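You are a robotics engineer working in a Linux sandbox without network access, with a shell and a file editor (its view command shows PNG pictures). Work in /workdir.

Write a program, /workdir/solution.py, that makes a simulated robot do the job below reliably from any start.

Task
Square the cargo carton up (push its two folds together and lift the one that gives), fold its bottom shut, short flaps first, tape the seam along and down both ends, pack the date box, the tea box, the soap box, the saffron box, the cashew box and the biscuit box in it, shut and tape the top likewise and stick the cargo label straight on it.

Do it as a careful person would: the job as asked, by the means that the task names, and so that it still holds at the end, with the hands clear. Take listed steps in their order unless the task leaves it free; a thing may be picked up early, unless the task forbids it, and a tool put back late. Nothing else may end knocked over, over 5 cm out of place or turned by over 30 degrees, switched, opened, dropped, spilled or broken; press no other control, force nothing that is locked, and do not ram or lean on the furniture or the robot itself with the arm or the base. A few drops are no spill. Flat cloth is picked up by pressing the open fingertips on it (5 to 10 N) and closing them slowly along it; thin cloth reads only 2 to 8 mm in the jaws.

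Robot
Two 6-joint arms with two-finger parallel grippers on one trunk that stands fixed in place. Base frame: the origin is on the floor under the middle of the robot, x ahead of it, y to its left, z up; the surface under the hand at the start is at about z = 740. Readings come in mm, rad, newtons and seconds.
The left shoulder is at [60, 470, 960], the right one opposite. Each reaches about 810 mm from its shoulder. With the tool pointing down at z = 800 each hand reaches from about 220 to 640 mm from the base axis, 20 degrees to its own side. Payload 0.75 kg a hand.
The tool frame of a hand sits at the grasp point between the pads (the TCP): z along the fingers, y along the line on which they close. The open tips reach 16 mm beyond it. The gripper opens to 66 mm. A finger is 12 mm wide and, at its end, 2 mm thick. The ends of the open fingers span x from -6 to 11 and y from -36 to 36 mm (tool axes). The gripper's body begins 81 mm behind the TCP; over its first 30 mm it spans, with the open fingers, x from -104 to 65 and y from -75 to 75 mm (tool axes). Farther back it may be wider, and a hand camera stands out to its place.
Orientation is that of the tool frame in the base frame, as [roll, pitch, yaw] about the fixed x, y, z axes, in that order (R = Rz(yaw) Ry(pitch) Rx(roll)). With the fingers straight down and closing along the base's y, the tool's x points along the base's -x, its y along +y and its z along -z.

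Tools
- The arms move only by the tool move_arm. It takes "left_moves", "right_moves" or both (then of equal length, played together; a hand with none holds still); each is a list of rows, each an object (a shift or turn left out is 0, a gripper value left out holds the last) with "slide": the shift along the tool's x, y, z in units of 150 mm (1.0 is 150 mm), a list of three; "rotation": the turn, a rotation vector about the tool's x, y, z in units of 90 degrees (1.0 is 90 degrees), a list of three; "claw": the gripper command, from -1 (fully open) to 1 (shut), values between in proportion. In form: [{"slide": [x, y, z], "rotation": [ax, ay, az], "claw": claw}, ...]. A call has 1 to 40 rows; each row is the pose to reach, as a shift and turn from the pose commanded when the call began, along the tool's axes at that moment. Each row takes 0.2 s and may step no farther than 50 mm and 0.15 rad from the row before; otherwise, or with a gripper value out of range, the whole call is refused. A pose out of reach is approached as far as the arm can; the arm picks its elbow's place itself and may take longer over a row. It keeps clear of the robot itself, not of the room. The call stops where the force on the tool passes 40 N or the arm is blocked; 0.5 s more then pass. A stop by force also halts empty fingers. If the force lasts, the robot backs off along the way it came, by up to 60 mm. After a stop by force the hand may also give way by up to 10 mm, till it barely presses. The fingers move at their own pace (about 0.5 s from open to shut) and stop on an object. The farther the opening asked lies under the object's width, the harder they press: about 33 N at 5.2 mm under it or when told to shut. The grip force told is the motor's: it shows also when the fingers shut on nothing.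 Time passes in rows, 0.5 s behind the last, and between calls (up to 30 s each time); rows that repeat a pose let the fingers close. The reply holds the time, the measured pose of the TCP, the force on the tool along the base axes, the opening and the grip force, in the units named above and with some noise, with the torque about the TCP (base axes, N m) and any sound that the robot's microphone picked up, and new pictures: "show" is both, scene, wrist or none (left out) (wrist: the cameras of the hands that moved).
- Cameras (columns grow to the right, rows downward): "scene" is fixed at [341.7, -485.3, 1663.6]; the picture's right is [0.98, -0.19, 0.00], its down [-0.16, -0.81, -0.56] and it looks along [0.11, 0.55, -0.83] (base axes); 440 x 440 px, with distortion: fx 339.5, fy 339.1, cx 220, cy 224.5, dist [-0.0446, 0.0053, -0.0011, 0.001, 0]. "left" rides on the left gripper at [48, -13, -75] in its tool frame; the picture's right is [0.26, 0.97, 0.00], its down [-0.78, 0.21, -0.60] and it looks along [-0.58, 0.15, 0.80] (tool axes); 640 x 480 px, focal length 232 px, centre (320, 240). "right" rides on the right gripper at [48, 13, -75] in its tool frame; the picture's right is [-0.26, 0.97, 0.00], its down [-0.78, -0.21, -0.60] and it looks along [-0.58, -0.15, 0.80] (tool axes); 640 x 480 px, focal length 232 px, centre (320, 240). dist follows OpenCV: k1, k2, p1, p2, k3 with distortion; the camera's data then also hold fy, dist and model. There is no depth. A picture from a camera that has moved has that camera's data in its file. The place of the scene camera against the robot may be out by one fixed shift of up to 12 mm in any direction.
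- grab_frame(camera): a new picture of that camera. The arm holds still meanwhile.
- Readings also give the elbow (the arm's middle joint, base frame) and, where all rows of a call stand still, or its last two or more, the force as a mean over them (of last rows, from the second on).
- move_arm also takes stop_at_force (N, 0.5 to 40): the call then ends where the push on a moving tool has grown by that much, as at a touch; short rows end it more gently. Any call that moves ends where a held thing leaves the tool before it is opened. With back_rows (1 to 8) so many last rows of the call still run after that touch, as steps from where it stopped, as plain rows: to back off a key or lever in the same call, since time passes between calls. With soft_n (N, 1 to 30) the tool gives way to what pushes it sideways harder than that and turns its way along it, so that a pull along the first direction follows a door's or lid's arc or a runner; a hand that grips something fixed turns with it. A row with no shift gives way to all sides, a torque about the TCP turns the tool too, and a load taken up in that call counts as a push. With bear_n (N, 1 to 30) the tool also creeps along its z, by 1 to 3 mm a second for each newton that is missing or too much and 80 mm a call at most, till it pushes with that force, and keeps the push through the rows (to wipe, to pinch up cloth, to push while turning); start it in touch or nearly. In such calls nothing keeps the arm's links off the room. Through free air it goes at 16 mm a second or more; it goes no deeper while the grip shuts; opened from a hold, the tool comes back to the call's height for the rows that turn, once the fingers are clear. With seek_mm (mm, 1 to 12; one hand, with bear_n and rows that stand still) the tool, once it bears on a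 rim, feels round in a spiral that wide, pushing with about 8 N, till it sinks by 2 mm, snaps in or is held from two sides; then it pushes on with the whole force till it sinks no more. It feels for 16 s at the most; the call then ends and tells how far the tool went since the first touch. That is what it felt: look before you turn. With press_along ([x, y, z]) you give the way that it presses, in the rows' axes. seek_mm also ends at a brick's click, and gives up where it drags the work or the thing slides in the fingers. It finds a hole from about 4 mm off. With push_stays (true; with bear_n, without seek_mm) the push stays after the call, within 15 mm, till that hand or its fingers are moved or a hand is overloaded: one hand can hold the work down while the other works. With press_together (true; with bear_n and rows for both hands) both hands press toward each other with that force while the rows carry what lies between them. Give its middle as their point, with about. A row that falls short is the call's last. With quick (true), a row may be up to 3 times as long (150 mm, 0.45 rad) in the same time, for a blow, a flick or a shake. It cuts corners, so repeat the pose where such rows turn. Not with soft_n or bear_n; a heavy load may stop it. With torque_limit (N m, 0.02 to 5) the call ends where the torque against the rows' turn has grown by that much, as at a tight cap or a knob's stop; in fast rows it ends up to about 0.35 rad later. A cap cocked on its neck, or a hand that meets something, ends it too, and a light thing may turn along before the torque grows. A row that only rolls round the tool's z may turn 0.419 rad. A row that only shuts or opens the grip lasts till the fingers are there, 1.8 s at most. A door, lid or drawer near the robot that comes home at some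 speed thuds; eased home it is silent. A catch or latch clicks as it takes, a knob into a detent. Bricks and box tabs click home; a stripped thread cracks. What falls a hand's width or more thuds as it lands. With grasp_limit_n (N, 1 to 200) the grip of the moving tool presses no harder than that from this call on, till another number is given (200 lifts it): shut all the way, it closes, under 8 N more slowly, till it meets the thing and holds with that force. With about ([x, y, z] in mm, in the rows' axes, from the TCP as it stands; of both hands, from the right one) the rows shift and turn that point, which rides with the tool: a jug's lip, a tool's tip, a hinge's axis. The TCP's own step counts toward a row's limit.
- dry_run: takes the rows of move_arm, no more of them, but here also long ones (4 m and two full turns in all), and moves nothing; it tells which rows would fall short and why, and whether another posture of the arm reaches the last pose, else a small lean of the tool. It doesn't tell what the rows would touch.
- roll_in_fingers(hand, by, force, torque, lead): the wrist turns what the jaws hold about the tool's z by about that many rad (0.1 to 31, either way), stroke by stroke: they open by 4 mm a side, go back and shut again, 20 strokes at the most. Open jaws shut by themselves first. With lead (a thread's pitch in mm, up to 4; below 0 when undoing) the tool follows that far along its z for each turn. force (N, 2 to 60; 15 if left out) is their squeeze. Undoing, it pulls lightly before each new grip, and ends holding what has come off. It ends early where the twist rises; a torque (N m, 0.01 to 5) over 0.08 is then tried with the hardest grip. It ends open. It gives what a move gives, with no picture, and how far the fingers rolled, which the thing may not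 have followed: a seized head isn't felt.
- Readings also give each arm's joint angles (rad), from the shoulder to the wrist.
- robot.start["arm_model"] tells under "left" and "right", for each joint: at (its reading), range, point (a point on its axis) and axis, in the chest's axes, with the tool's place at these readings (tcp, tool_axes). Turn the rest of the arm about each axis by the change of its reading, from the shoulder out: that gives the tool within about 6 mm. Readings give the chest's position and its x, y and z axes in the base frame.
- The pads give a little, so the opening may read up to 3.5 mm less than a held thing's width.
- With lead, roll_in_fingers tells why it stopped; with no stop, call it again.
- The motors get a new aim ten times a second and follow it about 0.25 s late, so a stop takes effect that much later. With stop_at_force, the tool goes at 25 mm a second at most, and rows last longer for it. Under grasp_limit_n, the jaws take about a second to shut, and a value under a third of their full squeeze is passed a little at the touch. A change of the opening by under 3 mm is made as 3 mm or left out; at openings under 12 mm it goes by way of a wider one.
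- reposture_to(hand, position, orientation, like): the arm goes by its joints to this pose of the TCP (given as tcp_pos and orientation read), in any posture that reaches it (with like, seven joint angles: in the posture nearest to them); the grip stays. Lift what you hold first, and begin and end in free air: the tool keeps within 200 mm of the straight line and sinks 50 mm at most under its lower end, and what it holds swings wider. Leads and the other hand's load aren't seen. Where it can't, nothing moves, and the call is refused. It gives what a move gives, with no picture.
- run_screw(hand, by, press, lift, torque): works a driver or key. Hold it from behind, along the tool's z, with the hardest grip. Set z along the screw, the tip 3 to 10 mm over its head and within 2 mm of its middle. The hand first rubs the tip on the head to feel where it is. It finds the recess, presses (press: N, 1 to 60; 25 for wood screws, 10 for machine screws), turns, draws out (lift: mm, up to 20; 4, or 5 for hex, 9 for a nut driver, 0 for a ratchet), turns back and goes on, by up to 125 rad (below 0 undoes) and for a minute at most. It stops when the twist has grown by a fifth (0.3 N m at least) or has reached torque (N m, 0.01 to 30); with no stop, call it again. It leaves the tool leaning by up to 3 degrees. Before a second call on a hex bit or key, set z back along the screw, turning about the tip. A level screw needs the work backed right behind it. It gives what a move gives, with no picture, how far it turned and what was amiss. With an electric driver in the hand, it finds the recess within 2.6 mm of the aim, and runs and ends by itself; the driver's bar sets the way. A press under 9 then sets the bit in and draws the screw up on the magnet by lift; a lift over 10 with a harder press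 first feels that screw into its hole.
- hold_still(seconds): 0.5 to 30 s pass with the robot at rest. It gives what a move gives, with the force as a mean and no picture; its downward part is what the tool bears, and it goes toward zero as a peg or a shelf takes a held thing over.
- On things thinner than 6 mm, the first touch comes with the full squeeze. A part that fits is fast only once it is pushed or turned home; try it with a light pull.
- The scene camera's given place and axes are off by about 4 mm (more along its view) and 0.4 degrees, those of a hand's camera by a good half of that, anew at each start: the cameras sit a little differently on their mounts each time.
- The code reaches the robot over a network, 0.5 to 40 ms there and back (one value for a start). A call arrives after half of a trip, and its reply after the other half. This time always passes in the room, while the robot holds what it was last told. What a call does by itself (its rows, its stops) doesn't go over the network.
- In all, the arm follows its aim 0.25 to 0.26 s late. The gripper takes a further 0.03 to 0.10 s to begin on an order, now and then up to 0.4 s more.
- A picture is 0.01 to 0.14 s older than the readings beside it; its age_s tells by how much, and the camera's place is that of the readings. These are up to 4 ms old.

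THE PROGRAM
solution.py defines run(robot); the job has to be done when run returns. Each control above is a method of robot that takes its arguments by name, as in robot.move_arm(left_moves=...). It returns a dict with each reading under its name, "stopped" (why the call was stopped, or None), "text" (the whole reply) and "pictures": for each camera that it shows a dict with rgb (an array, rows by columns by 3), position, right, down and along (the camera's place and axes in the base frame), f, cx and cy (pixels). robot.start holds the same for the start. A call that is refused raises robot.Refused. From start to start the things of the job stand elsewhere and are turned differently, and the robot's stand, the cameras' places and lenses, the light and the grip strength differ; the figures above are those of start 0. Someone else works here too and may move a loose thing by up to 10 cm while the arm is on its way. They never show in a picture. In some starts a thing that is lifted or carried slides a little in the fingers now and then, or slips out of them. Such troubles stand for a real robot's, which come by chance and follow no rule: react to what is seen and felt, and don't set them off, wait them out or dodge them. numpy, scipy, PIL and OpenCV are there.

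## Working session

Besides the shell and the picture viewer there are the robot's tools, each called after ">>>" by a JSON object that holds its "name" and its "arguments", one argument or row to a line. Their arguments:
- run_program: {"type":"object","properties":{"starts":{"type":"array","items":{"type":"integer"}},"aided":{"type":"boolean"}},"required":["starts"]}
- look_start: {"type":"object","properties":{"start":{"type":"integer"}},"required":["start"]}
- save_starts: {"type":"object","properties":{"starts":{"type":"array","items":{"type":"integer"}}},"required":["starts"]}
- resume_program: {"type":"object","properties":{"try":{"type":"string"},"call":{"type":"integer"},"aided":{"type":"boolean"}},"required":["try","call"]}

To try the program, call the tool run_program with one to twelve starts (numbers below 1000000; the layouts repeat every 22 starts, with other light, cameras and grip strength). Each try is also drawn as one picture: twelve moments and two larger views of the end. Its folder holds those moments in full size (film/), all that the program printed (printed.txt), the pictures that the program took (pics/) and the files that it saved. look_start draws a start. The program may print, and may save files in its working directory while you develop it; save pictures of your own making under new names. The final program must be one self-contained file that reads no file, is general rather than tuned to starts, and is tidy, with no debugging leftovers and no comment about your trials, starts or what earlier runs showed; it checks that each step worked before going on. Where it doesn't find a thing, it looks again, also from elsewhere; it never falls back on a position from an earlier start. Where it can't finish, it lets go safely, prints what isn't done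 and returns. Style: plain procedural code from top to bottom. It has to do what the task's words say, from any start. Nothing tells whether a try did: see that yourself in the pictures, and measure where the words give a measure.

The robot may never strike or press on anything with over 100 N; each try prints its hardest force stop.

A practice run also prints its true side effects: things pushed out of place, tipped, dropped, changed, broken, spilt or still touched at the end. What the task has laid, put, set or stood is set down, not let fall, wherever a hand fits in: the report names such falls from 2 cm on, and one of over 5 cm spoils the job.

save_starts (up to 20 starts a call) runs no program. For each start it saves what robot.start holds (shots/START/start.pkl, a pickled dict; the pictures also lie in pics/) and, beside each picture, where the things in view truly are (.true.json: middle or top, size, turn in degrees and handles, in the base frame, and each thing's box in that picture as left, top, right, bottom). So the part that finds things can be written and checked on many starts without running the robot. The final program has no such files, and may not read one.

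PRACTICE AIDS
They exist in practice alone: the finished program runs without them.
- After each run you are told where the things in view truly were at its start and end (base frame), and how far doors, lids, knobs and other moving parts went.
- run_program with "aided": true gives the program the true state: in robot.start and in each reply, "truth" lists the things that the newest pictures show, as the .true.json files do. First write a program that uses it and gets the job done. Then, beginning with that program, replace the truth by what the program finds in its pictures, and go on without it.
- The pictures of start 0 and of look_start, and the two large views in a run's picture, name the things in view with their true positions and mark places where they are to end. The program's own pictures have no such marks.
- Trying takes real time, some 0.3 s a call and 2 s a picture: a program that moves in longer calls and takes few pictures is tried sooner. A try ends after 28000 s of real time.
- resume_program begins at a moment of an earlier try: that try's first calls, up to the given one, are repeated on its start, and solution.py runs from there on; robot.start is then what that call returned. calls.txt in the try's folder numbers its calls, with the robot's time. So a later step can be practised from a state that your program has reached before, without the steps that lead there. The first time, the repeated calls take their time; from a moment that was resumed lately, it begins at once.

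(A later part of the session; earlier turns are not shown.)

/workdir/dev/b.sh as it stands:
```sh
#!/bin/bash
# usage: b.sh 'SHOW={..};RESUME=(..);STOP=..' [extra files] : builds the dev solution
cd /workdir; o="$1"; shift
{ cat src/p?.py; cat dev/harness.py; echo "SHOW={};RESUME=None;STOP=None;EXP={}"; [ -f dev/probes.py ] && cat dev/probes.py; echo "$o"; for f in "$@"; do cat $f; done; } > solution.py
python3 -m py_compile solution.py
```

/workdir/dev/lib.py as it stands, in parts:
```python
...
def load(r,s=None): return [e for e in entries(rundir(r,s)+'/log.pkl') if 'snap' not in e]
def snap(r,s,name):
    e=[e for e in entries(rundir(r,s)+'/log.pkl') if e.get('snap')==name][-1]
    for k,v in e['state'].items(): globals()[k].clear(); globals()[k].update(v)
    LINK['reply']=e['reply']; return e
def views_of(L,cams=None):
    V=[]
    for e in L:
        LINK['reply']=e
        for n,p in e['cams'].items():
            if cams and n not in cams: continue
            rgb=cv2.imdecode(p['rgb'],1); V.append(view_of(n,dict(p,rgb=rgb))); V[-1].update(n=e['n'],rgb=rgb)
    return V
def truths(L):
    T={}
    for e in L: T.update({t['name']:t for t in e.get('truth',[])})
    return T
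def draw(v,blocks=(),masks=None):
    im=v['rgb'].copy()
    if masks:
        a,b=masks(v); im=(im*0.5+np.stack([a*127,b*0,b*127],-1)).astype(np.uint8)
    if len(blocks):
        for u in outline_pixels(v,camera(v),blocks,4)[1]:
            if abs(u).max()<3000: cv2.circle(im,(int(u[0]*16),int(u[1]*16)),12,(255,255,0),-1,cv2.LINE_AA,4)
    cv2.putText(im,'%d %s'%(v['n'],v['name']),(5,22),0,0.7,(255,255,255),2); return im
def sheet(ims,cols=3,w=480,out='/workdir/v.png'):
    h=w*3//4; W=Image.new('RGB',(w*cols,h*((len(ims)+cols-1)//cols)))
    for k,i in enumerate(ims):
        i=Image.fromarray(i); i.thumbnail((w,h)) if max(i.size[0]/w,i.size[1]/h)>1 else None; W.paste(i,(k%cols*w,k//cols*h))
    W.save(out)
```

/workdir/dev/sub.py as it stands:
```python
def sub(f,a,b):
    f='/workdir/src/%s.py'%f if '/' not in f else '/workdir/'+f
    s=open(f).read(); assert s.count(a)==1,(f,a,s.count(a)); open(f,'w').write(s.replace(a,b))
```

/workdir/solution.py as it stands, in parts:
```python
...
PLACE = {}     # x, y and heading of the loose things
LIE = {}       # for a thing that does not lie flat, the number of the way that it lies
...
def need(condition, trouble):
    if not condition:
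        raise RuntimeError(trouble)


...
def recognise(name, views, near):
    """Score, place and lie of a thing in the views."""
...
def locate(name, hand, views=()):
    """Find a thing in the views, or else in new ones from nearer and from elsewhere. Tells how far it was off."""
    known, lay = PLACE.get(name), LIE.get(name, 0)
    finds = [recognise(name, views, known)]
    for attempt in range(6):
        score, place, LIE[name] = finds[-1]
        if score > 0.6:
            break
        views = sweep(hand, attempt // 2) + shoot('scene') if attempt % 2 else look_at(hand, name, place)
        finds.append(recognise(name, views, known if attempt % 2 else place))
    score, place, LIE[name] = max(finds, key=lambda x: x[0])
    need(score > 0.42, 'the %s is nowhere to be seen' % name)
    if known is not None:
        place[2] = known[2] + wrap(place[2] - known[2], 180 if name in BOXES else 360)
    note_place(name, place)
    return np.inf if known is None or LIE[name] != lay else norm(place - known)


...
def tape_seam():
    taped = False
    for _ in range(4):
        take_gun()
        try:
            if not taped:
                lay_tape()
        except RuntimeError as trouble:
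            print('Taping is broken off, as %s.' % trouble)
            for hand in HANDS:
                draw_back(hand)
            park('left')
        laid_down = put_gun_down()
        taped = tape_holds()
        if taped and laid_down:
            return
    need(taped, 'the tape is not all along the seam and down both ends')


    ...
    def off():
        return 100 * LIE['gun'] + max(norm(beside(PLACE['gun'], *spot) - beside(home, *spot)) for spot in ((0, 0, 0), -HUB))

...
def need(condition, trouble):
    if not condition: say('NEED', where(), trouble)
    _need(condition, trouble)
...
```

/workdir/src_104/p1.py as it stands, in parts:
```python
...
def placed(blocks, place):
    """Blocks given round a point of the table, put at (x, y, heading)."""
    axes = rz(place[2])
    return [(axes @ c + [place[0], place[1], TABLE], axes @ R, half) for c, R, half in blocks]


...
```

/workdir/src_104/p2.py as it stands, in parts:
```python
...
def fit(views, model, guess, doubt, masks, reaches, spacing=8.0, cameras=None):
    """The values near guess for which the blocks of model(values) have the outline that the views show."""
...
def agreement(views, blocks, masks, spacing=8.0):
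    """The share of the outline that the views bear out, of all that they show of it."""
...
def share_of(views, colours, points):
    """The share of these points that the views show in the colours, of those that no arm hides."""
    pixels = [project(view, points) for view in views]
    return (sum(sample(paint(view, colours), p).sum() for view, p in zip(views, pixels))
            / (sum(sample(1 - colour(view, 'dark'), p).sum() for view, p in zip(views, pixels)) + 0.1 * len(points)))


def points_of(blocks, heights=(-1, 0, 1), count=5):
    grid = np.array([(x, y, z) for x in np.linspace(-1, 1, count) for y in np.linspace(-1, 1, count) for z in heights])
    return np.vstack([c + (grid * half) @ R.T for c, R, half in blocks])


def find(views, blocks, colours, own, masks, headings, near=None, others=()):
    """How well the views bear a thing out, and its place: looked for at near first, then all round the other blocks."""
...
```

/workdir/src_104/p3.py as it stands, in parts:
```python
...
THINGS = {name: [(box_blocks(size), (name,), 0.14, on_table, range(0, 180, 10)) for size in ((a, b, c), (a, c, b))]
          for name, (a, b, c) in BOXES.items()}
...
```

```bash
cd /workdir; grep -E 'locate gun|drag gun' runs/104_start142/out.txt | cut -c1-130; python3 dev/g.py 104 142 | cut -c1-110 | grep -v see_ | head -40; sed -n 60,183p src/p7.py
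```

```text
129 drag gun [ 583.4 -356.9   99.7] [ 563.4 -356.9   99.7]
132 locate gun [ 568.1 -381.   117.9] off inf err [14.5 -1.3 17.9] calls 0
132 drag gun [ 568.1 -381.   117.9] [ 643.2 -341.2  117.9]
135 locate gun [ 568.3 -376.4  118.5] off 5 err [15.7  4.  18.5] calls 0
143 locate gun [ 583.6 -357.1   99.5] off inf err [-5.1  1.7 -0.5] calls 2
143 drag gun [ 583.6 -357.1   99.5] [ 563.6 -357.1   99.5]
148 locate gun [ 583.  -357.5   99.6] off 1 err [-5.5  1.4 -0.4] calls 2
155 locate gun [ 560.  -375.3  114.7] off inf err [13.8  2.  16.7] calls 0
155 drag gun [ 560.  -375.3  114.7] [ 637.2 -339.8  114.7]
158 locate gun [ 560.7 -374.1  115.6] off 2 err [16.1  4.3 17.6] calls 0
166 locate gun [ 575.  -357.5   97. ] off inf err [-5.9  1.5 -1. ] calls 2
166 drag gun [ 575.  -357.5   97. ] [ 535.  -337.5   97. ]
171 locate gun [ 575.1 -357.8   97.1] off 0 err [-5.6  1.2 -0.9] calls 2
180 locate gun [ 552.7 -344.1   85.2] off 22 err [-4.9  1.9 -0.8] calls 2
185 locate gun [ 553.  -344.1   85.1] off 0 err [-4.8  1.9 -0.9] calls 2
233 locate gun [ 470.3 -397.6  118.2] off 2 err [-6.8  2.4 -0.8] calls 0
433 locate gun [ 481.5 -350.9  117.5] off inf err [ 3.2 48.2 -1.5] calls 0
433 drag gun [ 481.5 -350.9  117.5] [ 556.9 -311.6  117.5]
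441 locate gun [ 470.  -398.1  118.3] off 1 err [-6.9  2.1 -0.7] calls 2
487 locate gun [ 453.  -461.5  119.1] off 7 err [-6.5  2.8  0.1] calls 0
527 drag gun [ 453.  -461.5  119.1] [ 568.3 -376.4  119.1]
532 locate gun [ 453.2 -462.7  118.9] off 1 err [-6.7  1.4 -0.1] calls 2
541 locate gun [ 562.2 -377.1  112.9] off 9 err [-7.2  0.8 -0.1] calls 2
== 142
154 ['drag', 'drag:1106'] [ 595. -388.  769.] 98 0 lie None
177 ['drag', 'drag:1106'] [ 565. -377.  769.] 86 0 lie None
232 ['tape_seam', 'put_gun_down:1563'] [ 501. -422.  769.] 119 0 lie None
486 ['tape_seam', 'put_gun_down:1563'] [ 485. -485.  769.] 119 0 lie None
538 ['drag', 'drag:1106'] [ 591. -402.  769.] 113 0 lie None
        for hand in HANDS:
            travel(hand, station(0, 860, 0, 65)[hand], *[station(k / 10, 820)[hand] for k in range(11)], gap=66)
        see_carton()
        glide_both([station(0, 820, 0, 45)], free=True)
        glide_both([station(0, 820, 0, 12)], step=10, free=True)
        glide_both([station(0, 820), station(0, 820, 8)], step=3)
        glide_both([station(k / 20, 820, 8) for k in range(1, 21)])
        glide_both([station(1, 820), station(1, 822, 0, 15), station(1, 865, 0, 60)], step=6)
        note_carton(middle=np.r_[goal[:2], ON_BOTTOM], axes=rz(goal[2]))
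        see_carton()
    need(off_from(goal) < 25, 'the carton does not stand where it can be shut')


def size_of(name):
    """Length, width and height of a box as it lies, and the height of its grasp."""
    length, width, height = 2 * THINGS[name][LIE[name]][0][0][2]
    return length, width, height, height - 3 if height > 25 else height + 1


def box_grasp(name, slot, place, across, lift=0):
    point = beside(place, slot[3], -TIP[2] * sin(across), size_of(name)[3] + lift)
    return at(point, rz(place[2]) @ rx(across) @ ry(slot[2]) @ DOWN)


def best_grasp(name, slot, place):
    """Cost, half turn and sideways lean of the easiest grasp of a box."""
    best = (np.inf, 0, 0)
    for across in (0, 5, -5, 10, -10, 15, -15, 20, -20):
        for half_turn in (0, 180) if (across / 4) ** 2 < best[0] else ():
            poses = [box_grasp(name, slot, place + [0, 0, half_turn], across, lift) for lift in (70, 0)]
            cost = (across / 4) ** 2 + lack_of_room('left', poses, 66, (name, 'table'), 8) + min(best_run('left', poses)[0], 20) / 2
            best = min(best, (cost, half_turn, across))
    return best


def take_box(name, slot):
    """Take a box by its long sides, after sliding it if the hand cannot get at it."""
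    for _ in range(8):
        place, (length, width, height, level) = PLACE[name], size_of(name)
        cost, half_turn, across = best_grasp(name, slot, place)
        if cost > 24:
            goal = better_place(name, place, lambda goal: best_grasp(name, slot, goal)[0], (-30, 0, 30))
            if best_grasp(name, slot, goal)[0] < cost - 5:
                drag(name, goal, {'left': (0, 0, height)}, 5, min(24, width - 12))
                continue
        if not come_over(name, {'left': [box_grasp(name, slot, place + [0, 0, half_turn], across, lift) for lift in (70, 20, 0)]}, 66):
            continue
        place = PLACE[name] + [0, 0, half_turn]
        hold = box_grasp(name, slot, place, across)
        glide('left', moved(hold, 28 * UP), free=True)
        glide('left', hold, step=8)
        grip('left', 0, grasp_limit_n=12)
        if abs(gap_of('left') - width) < 8:
            axes, ARM['left']['taken'] = (ry(slot[2]) @ DOWN).T, hold
            carry('left', [(*(axes @ [x - slot[3], 0, height / 2 - level]), 32) for x in (20 - length / 2, 0, length / 2 - 20)], 1.0)
            clear_of_stand = moved(hold, [max(0, 300 - place[0]) / 2, 0, 90])
            if glide('left', moved(hold, 20 * UP), step=6) and glide('left', clear_of_stand) and gap_of('left') > width - 8:
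                del ROOM[name]
                return
            carry('left')
        grip('left', 66)
        glide('left', moved(hold, 90 * UP), free=True)
    need(False, 'the %s box cannot be picked up' % name)


def lay_box(name, slot, base):
    """Lower the held box past the flaps onto base, leaning the hand so that it fits in. Tells whether the box got there."""
    (x, side, along, offset), (_, width, _, level) = slot, size_of(name)
    y = side * min(29 + base / 6, 35)
    across = 0.6 * y
    floor = TABLE + 7.5 + base + level * cos(across) + width / 2 * sin(abs(across))

    def spot(y, z, share=1.0):
        return at(on_top(x + offset, y, z - on_top(0, 0, 0)[2]), CARTON['axes'] @ rx(share * across) @ ry(along) @ DOWN)

    if not travel('left', moved(spot(0, 995, 0), (215 - x) * CARTON['axes'][:, 0]), spot(0, 995, 0), spot(y, 900), spot(y, floor)):
        return False
    see_carton()
    if not glide('left', spot(0, 995, 0), spot(5 * side, 960, 0.2), step=20, free=True) or gap_of('left') < width - 8:
        return False
    low = min(floor + 22, 848)
    if glide('left', spot(y + 8 * side, 900), spot(y + 8 * side, 868), spot(y - 6 * side, 848), spot(y - 6 * side, low), step=10):
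        glide('left', spot(y, floor + 12), spot(y, floor), step=4)
    held = gap_of('left') > width - 8
    carry('left')
    grip('left', min(66, width + 14))
    glide('left', spot(y - side, max(floor + 25, pose_of('left')[0][2])), spot(y, 880), spot(0, 965, 0), step=15, free=True)
    return held


def look_inside(bases):
    """For each box, how much of each quarter of the carton shows its colour."""
    travel('left', at(on_top(35, 0, 125), lean(0, 0)), gap=66)
    views = shoot('left')
    quarters = [block(on_top(x, 42 * side, base - 68), CARTON['axes'], (45, 32, 0)) for (x, side, _, _), base in zip(SLOTS, bases)]
    return {name: np.array([share_of(views, (name,), points_of([quarter], (0,), 14)) for quarter in quarters]) for name in BOXES}


def pack():
    """Lay each box in the lowest quarter and see it there. One that slips is picked up again, unless it has fallen in."""
    park('right')
    bases = np.zeros(len(SLOTS))
    shares = look_inside(bases)
    for name in BOXES:
        for attempt in range(6):
            need(attempt < 5, 'the %s box keeps slipping' % name)
            number = np.flatnonzero(bases <= bases.min() + 8)[0]
            take_box(name, SLOTS[number])
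            laid = lay_box(name, SLOTS[number], bases[number])
            carry('left')
            under_hand = np.r_[pose_of('left')[0][:2], PLACE[name][2]]
            before, shares = shares, look_inside(bases)
            gain = shares[name] - before[name]
            if laid and gain[number] > 0.02:
                bases[number] += size_of(name)[2]
                break
            if gain.max() > 0.07:
                bases[gain > 0.4 * gain.max()] += BOXES[name][2] + 6
                break
            note_place(name, under_hand)
            locate(name, 'left')
    grip('left', 66, grasp_limit_n=200)
```

```bash
cd /workdir; cat > /tmp/a.py <<'E'
exec(open('/workdir/dev/lib.py').read())
L=load('104',142); snap('104',142,'tape1')
ims=[]
for n0,n1,pl in ((131,132,(583.4,-356.9,99.7)),(154,155,(563.6,-357.1,99.5)),(432,433,(470.3,-397.6,118.2))):
    V=views_of([e for e in L if n0<=e['n']<=n1])
    for lie in range(3):
        s,p=find(V,*THINGS['gun'][lie],np.array(pl,float)); f=placed(THINGS['gun'][lie][0],p); col=THINGS['gun'][lie][1]
        print(n0,lie,round(s,2),p,'agree',['%.2f'%agreement([v],f,THINGS['gun'][lie][3],5.0) for v in V],['%.2f'%share_of(V,c,points_of([x],(0,1),12)) for x,c in zip(f[:4:3],(col[:1],col))])
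    t=truths([e for e in L if e['n']<=n1])['red tape gun']; print(t['centre'],t['yaw'])
    p=fit(V,lambda v:placed(THINGS['gun'][0][0],v),np.array(pl,float),(10,10,10),red_on_rest,(10,5,3),5.0); f=placed(THINGS['gun'][0][0],p)
    print('direct',p,['%.2f'%agreement([v],f,red_on_rest,5.0) for v in V],['%.2f'%share_of(V,('red',),points_of([x],(0,1),12)) for x in f[:4:3]])
    ims+=[draw(v,f) for v in V]
sheet(ims[::2]+ims[1::2],3,600)
E
python3 /tmp/a.py
```

```text
131 0 0.41 [ 583.9 -358.8   99.4] agree ['0.39', '0.56'] ['0.69', '0.49']
131 1 0.66 [ 568.5 -381.2  117.8] agree ['0.95', '0.26'] ['0.52', '0.60']
131 2 0.4 [ 590.9 -366.4  116.7] agree ['0.84', '0.22'] ['0.42', '0.89']
[604.0, -387.0, 769.0] 100.0
direct [ 583.6 -357.1   99.4] ['0.40', '0.55'] ['0.70', '0.46']
154 0 0.39 [ 573.4 -357.    97.8] agree ['0.43', '0.68'] ['0.72', '0.40']
154 1 0.7 [ 559.9 -375.4  114.8] agree ['0.93', '0.27'] ['0.56', '0.69']
154 2 0.52 [ 574.7 -357.   117.2] agree ['0.77', '0.40'] ['0.47', '0.90']
[595.0, -388.0, 769.0] 98.0
direct [ 573.4 -357.    97.8] ['0.43', '0.68'] ['0.72', '0.40']
432 0 0.45 [ 470.9 -398.   118.3] agree ['0.63', '0.61'] ['0.70', '0.42']
432 1 0.65 [ 481.5 -350.9  117.5] agree ['0.73', '0.27'] ['0.45', '0.47']
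432 2 0.43 [ 477.6 -401.2  135.5] agree ['0.67', '0.19'] ['0.45', '0.67']
[501.0, -422.0, 769.0] 119.0
direct [ 470.9 -398.   118.3] ['0.63', '0.61'] ['0.70', '0.42']
```

View /workdir/v.png

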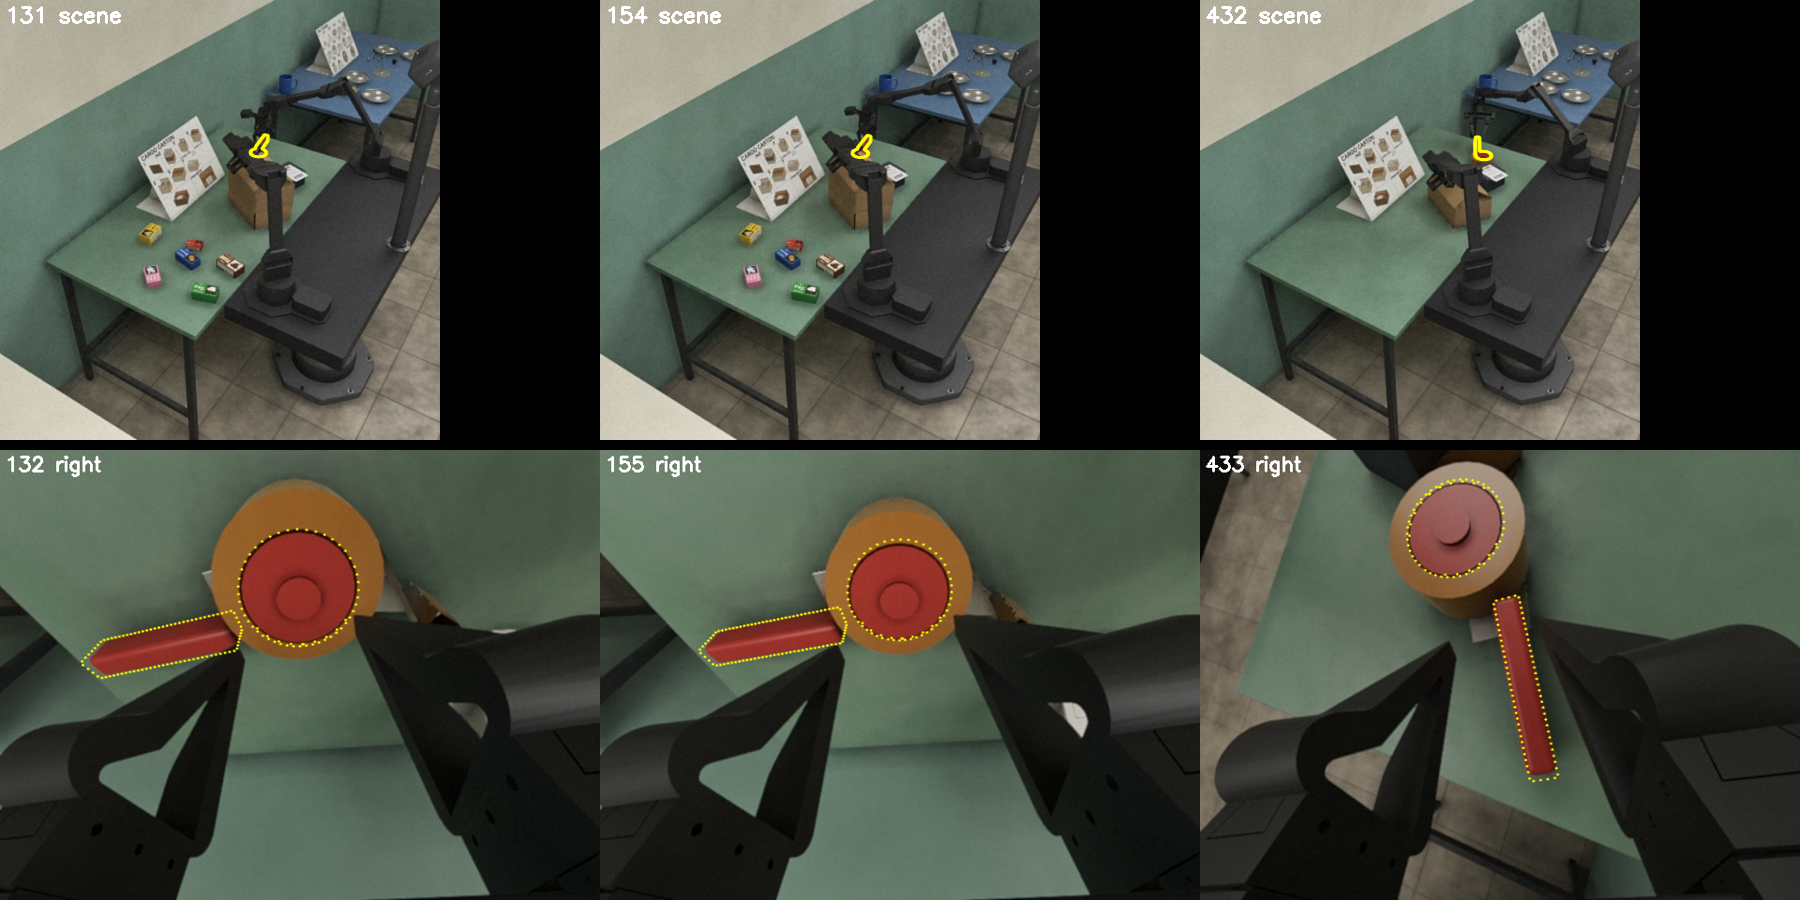

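```bash
cd /workdir; python3 - <<'E'
exec(open('/workdir/dev/sub.py').read())
sub('p3','''    """Find a thing in the views, or else in new ones from nearer and from elsewhere. Tells how far it was off."""
    known, lay = PLACE.get(name), LIE.get(name, 0)
    finds = [recognise(name, views, known)]
''','''    """Find a thing in the views or, if they are unclear or show it tipped over, in new ones. Tells how far it was off."""
    known, lay = PLACE.get(name), LIE.get(name, 0)
    score, place, lie = recognise(name, views, known)
    finds = [(score if lie == lay else min(score, 0.5), place, lie)]
''')
sub('p6','''    taped = False
    for _ in range(4):''','''    taped = False
    for _ in range(7):''')
sub('p7','''        for attempt in range(6):
            need(attempt < 5, ''','''        for attempt in range(8):
            need(attempt < 7, ''')
E
grep -ln 'PLAN' dev/*.py /tmp/*.py runs/09[3-8]*/solution.py 2>/dev/null | head -5; grep -h -A3 '^def PLAN\|^PLAN' runs/09[0-8]*/solution.py | sort | uniq -c | sort -rn | head -12 | cut -c1-220; cat src/p8.py
```

```text
dev/x2.py
/tmp/plan.py
runs/093_start80/solution.py
runs/093_start81/solution.py
runs/093_start84/solution.py
     51 --
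     20 PLAN=lambda d:{'lay_tape':[1]}; STOP='flip'
     12 def emulate(hand, path):
     12 PLAN=lambda d:{'carry_by_flap':[1] if d.random()<0.5 else [], 'lay_tape':[1], 'put_gun_down':[1] if d.random()<0.3 else []}; STOP='flip'
     12 PLAN=lambda d:{'carry_by_flap':[1] if d.random()<0.4 else [], 'lay_tape':[1] if d.random()<0.65 else [], 'lay_box':[int(d.integers(1,7))] if d.random()<0.8 else []}; STOP='slide'
     12 DICE = {}
     12 # emulated slips: DROPS = list of (text in where(), number of the occurrence)
      8 PLAN=lambda d:{'lay_box':[1,5,7]}; STOP='slide'
# ---------------------------------------------------------------- the label

LABEL_ACROSS = 42   # from the seam to the label's middle


def label_hold(middle, axes, pitch, bend, gap, shift=(0, 0, 0), lie=(0, 0, 0)):
    """The lower finger under the label's near third, which is bent up by an angle; lie is its shift and turn in the fingers."""
    way = axes @ ry(pitch)[:, 0]
    tool = frame(way, np.cross(UP, way))
    point = middle + axes @ (np.array([-19 - 38 * cos(bend), 0, 38 * sin(bend)]) + shift)
    return at(point, tool @ ry(-lie[2]), (2 + lie[0], -gap / 2 * np.sign(tool[2, 1]), 2 + lie[1]))


def on_feeder(pitch, bend, gap, shift=(0, 0, 0)):
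    return label_hold(beside(PLACE['label'], 0, 0, LABEL_HEIGHT), rz(PLACE['label'][2]), pitch, bend, gap, shift)


def label_approach(pitch):
    return [on_feeder(pitch, 0, 66, shift) for shift in ((-16, 0, 45), (-8 - 14 * cos(pitch), 0, 0), (0, 0, 0))]


def label_peel(pitch):
    return [on_feeder(pitch, pitch, 0, shift) for shift in ((0, 0, 0), (8, 0, 15), (14, 0, 35), (14, 0, 70), (14, 0, 110), (14, 0, 150))]


def label_cost(pitch):
    run = best_run('right', label_approach(pitch) + label_peel(pitch))[1]
    cramped = lack_of_room('right', label_approach(pitch)[:2] + [on_feeder(pitch, pitch, 16)], 66, ('label',), 16)
    return pitch / 5 + (1000 if run is None else strain(run)) + cramped


def take_label():
    """Scoop up the end of the label that stands out from the feeder, pinch it and peel the label off."""
    for _ in range(5):
        pitch = min(range(55, 76, 5), key=label_cost)
        if not come_over('label', {'right': label_approach(pitch) + label_peel(pitch)}, 66):
            continue
        glide('right', label_approach(pitch)[1], step=8, free=True)
        settle('right')
        glide('right', label_approach(pitch)[2], step=5)
        bends = list(range(5, pitch + 1, 5)) + [pitch] * 5
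        gaps = list(np.interp(bends[:-5], [0, pitch], [66, 16])) + [10, 5, 0, 0, 0]
        play({'right': [on_feeder(pitch, bend, gap) for bend, gap in zip(bends, gaps)]}, {'right': gaps})
        ARM['right']['taken'] = aim_of('right')
        glide('right', *label_peel(pitch)[1:], step=6)
        carry('right', [(0, 0, 25, 42), (0, 0, 70, 42)])
        return
    need(False, 'the label cannot be picked up')


def over_carton(shift, lie=(0, 0, 0), gap=0):
    return label_hold(on_top(0, LABEL_ACROSS, 0), CARTON['axes'], 40, 40, gap, shift, lie)


def see_label():
    """The shift and turn of the label in the right hand's fingers, or None if it is not there."""
    point, axes, _ = pose_of('right')

    def model(values):
        edge, own, blocks = point + axes @ [2 + values[0], 0, 2 + values[1]], axes @ ry(values[2]), []
        for bend in (0, *values[3:]):
            own = own @ rx(bend)
            blocks.append(block(edge + 19 * own[:, 2], own, (38, 0.2, 19)))
            edge = edge + 38 * own[:, 2]
        return blocks

    for eye in ((150, 0, 190), (110, -90, 210)):
        views = look('left', on_top(*eye), on_top(0, LABEL_ACROSS, 60), CARTON['axes'][:, 1])
        values = fit(views, model, np.zeros(5), [8, 8, 8, 15, 15], white_on_rest, (40, 20, 10, 4), 4.0)
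        if agreement(views, model(values), white_on_rest, 4.0) > 0.6:
            return values[:3]
    return None


def dab(x, z, down=0):
    return at(on_top(x, LABEL_ACROSS - 3, z), lean(44, -10, 180), (4, 0, 16), -down * UP)


def stick_label(lie):
    """Lay the label along the seam, press its far end down, draw the fingers out and press all of it."""
    see_carton()
    glide('right', over_carton((10, 0, 75), lie), free=True)
    settle('right')
    glide('right', *[over_carton((z / 6, 0, z), lie) for z in (60, 36, 12, 2)], step=5)
    travel('left', dab(55, 50), dab(48, 0), gap=36)
    glide('left', dab(44, 10), dab(44, 0), dab(44, 0, 7), step=5)
    carry('right')
    gaps = [4, 8, 12, 14, 14]
    play({'right': [over_carton((0, 0, 2), lie, gap) for gap in gaps]}, {'right': gaps})
    pose = aim_of('right')
    glide('right', moved(pose, -50 * pose[1][:, 2] - 15 * CARTON['axes'][:, 0]), step=4)
    glide('right', moved(aim_of('right'), [0, -90, 50]), free=True)
    park('right')
    glide('left', dab(44, 0), dab(44, 18), step=6)
    for x in (15, -10, -30, -48):
        glide('left', dab(x + 6, 30), dab(x, 8), dab(x, 0), dab(x, 0, 8), dab(x, 0, 8), dab(x, 0), dab(x, 30), step=6)


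def check_label():
    views = look('left', on_top(60, 0, 220), on_top(0, 20, 0), CARTON['axes'][:, 0])
    see_carton()
    lying_on_top = [block((0, 0, on_top(0, 0, 0.5)[2] - TABLE), np.eye(3), LABEL[0][2])]
    score, place = find(views, lying_on_top, ('white',), 0.3, white_on_rest, range(0, 180, 10),
                        np.r_[on_top(0, LABEL_ACROSS, 0)[:2], heading(CARTON['axes'])])
    need(score > 0.6, 'the label is not seen flat on the carton')
    need(abs(wrap(place[2] - heading(CARTON['axes']), 180)) < 8, 'the label sticks askew')


def label_carton():
    for _ in range(3):
        take_label()
        travel('right', over_carton((10, 0, 75)), over_carton((0, 0, 2)))
        lie = see_label()
        if lie is not None:
            stick_label(lie)
            check_label()
            return
        carry('right')
    need(False, 'the label does not stay in the fingers')
```

```bash
cd /workdir; echo "PLAN=lambda d:{'lay_tape':[1,2]}; STOP='flip'" > /tmp/plan.py; dev/b.sh "SHOW={}" dev/x2.py /tmp/plan.py; tail -2 solution.py | cut -c1-100
```

```text
    return _glide(hand, *poses, **k)
PLAN=lambda d:{'lay_tape':[1,2]}; STOP='flip'
```

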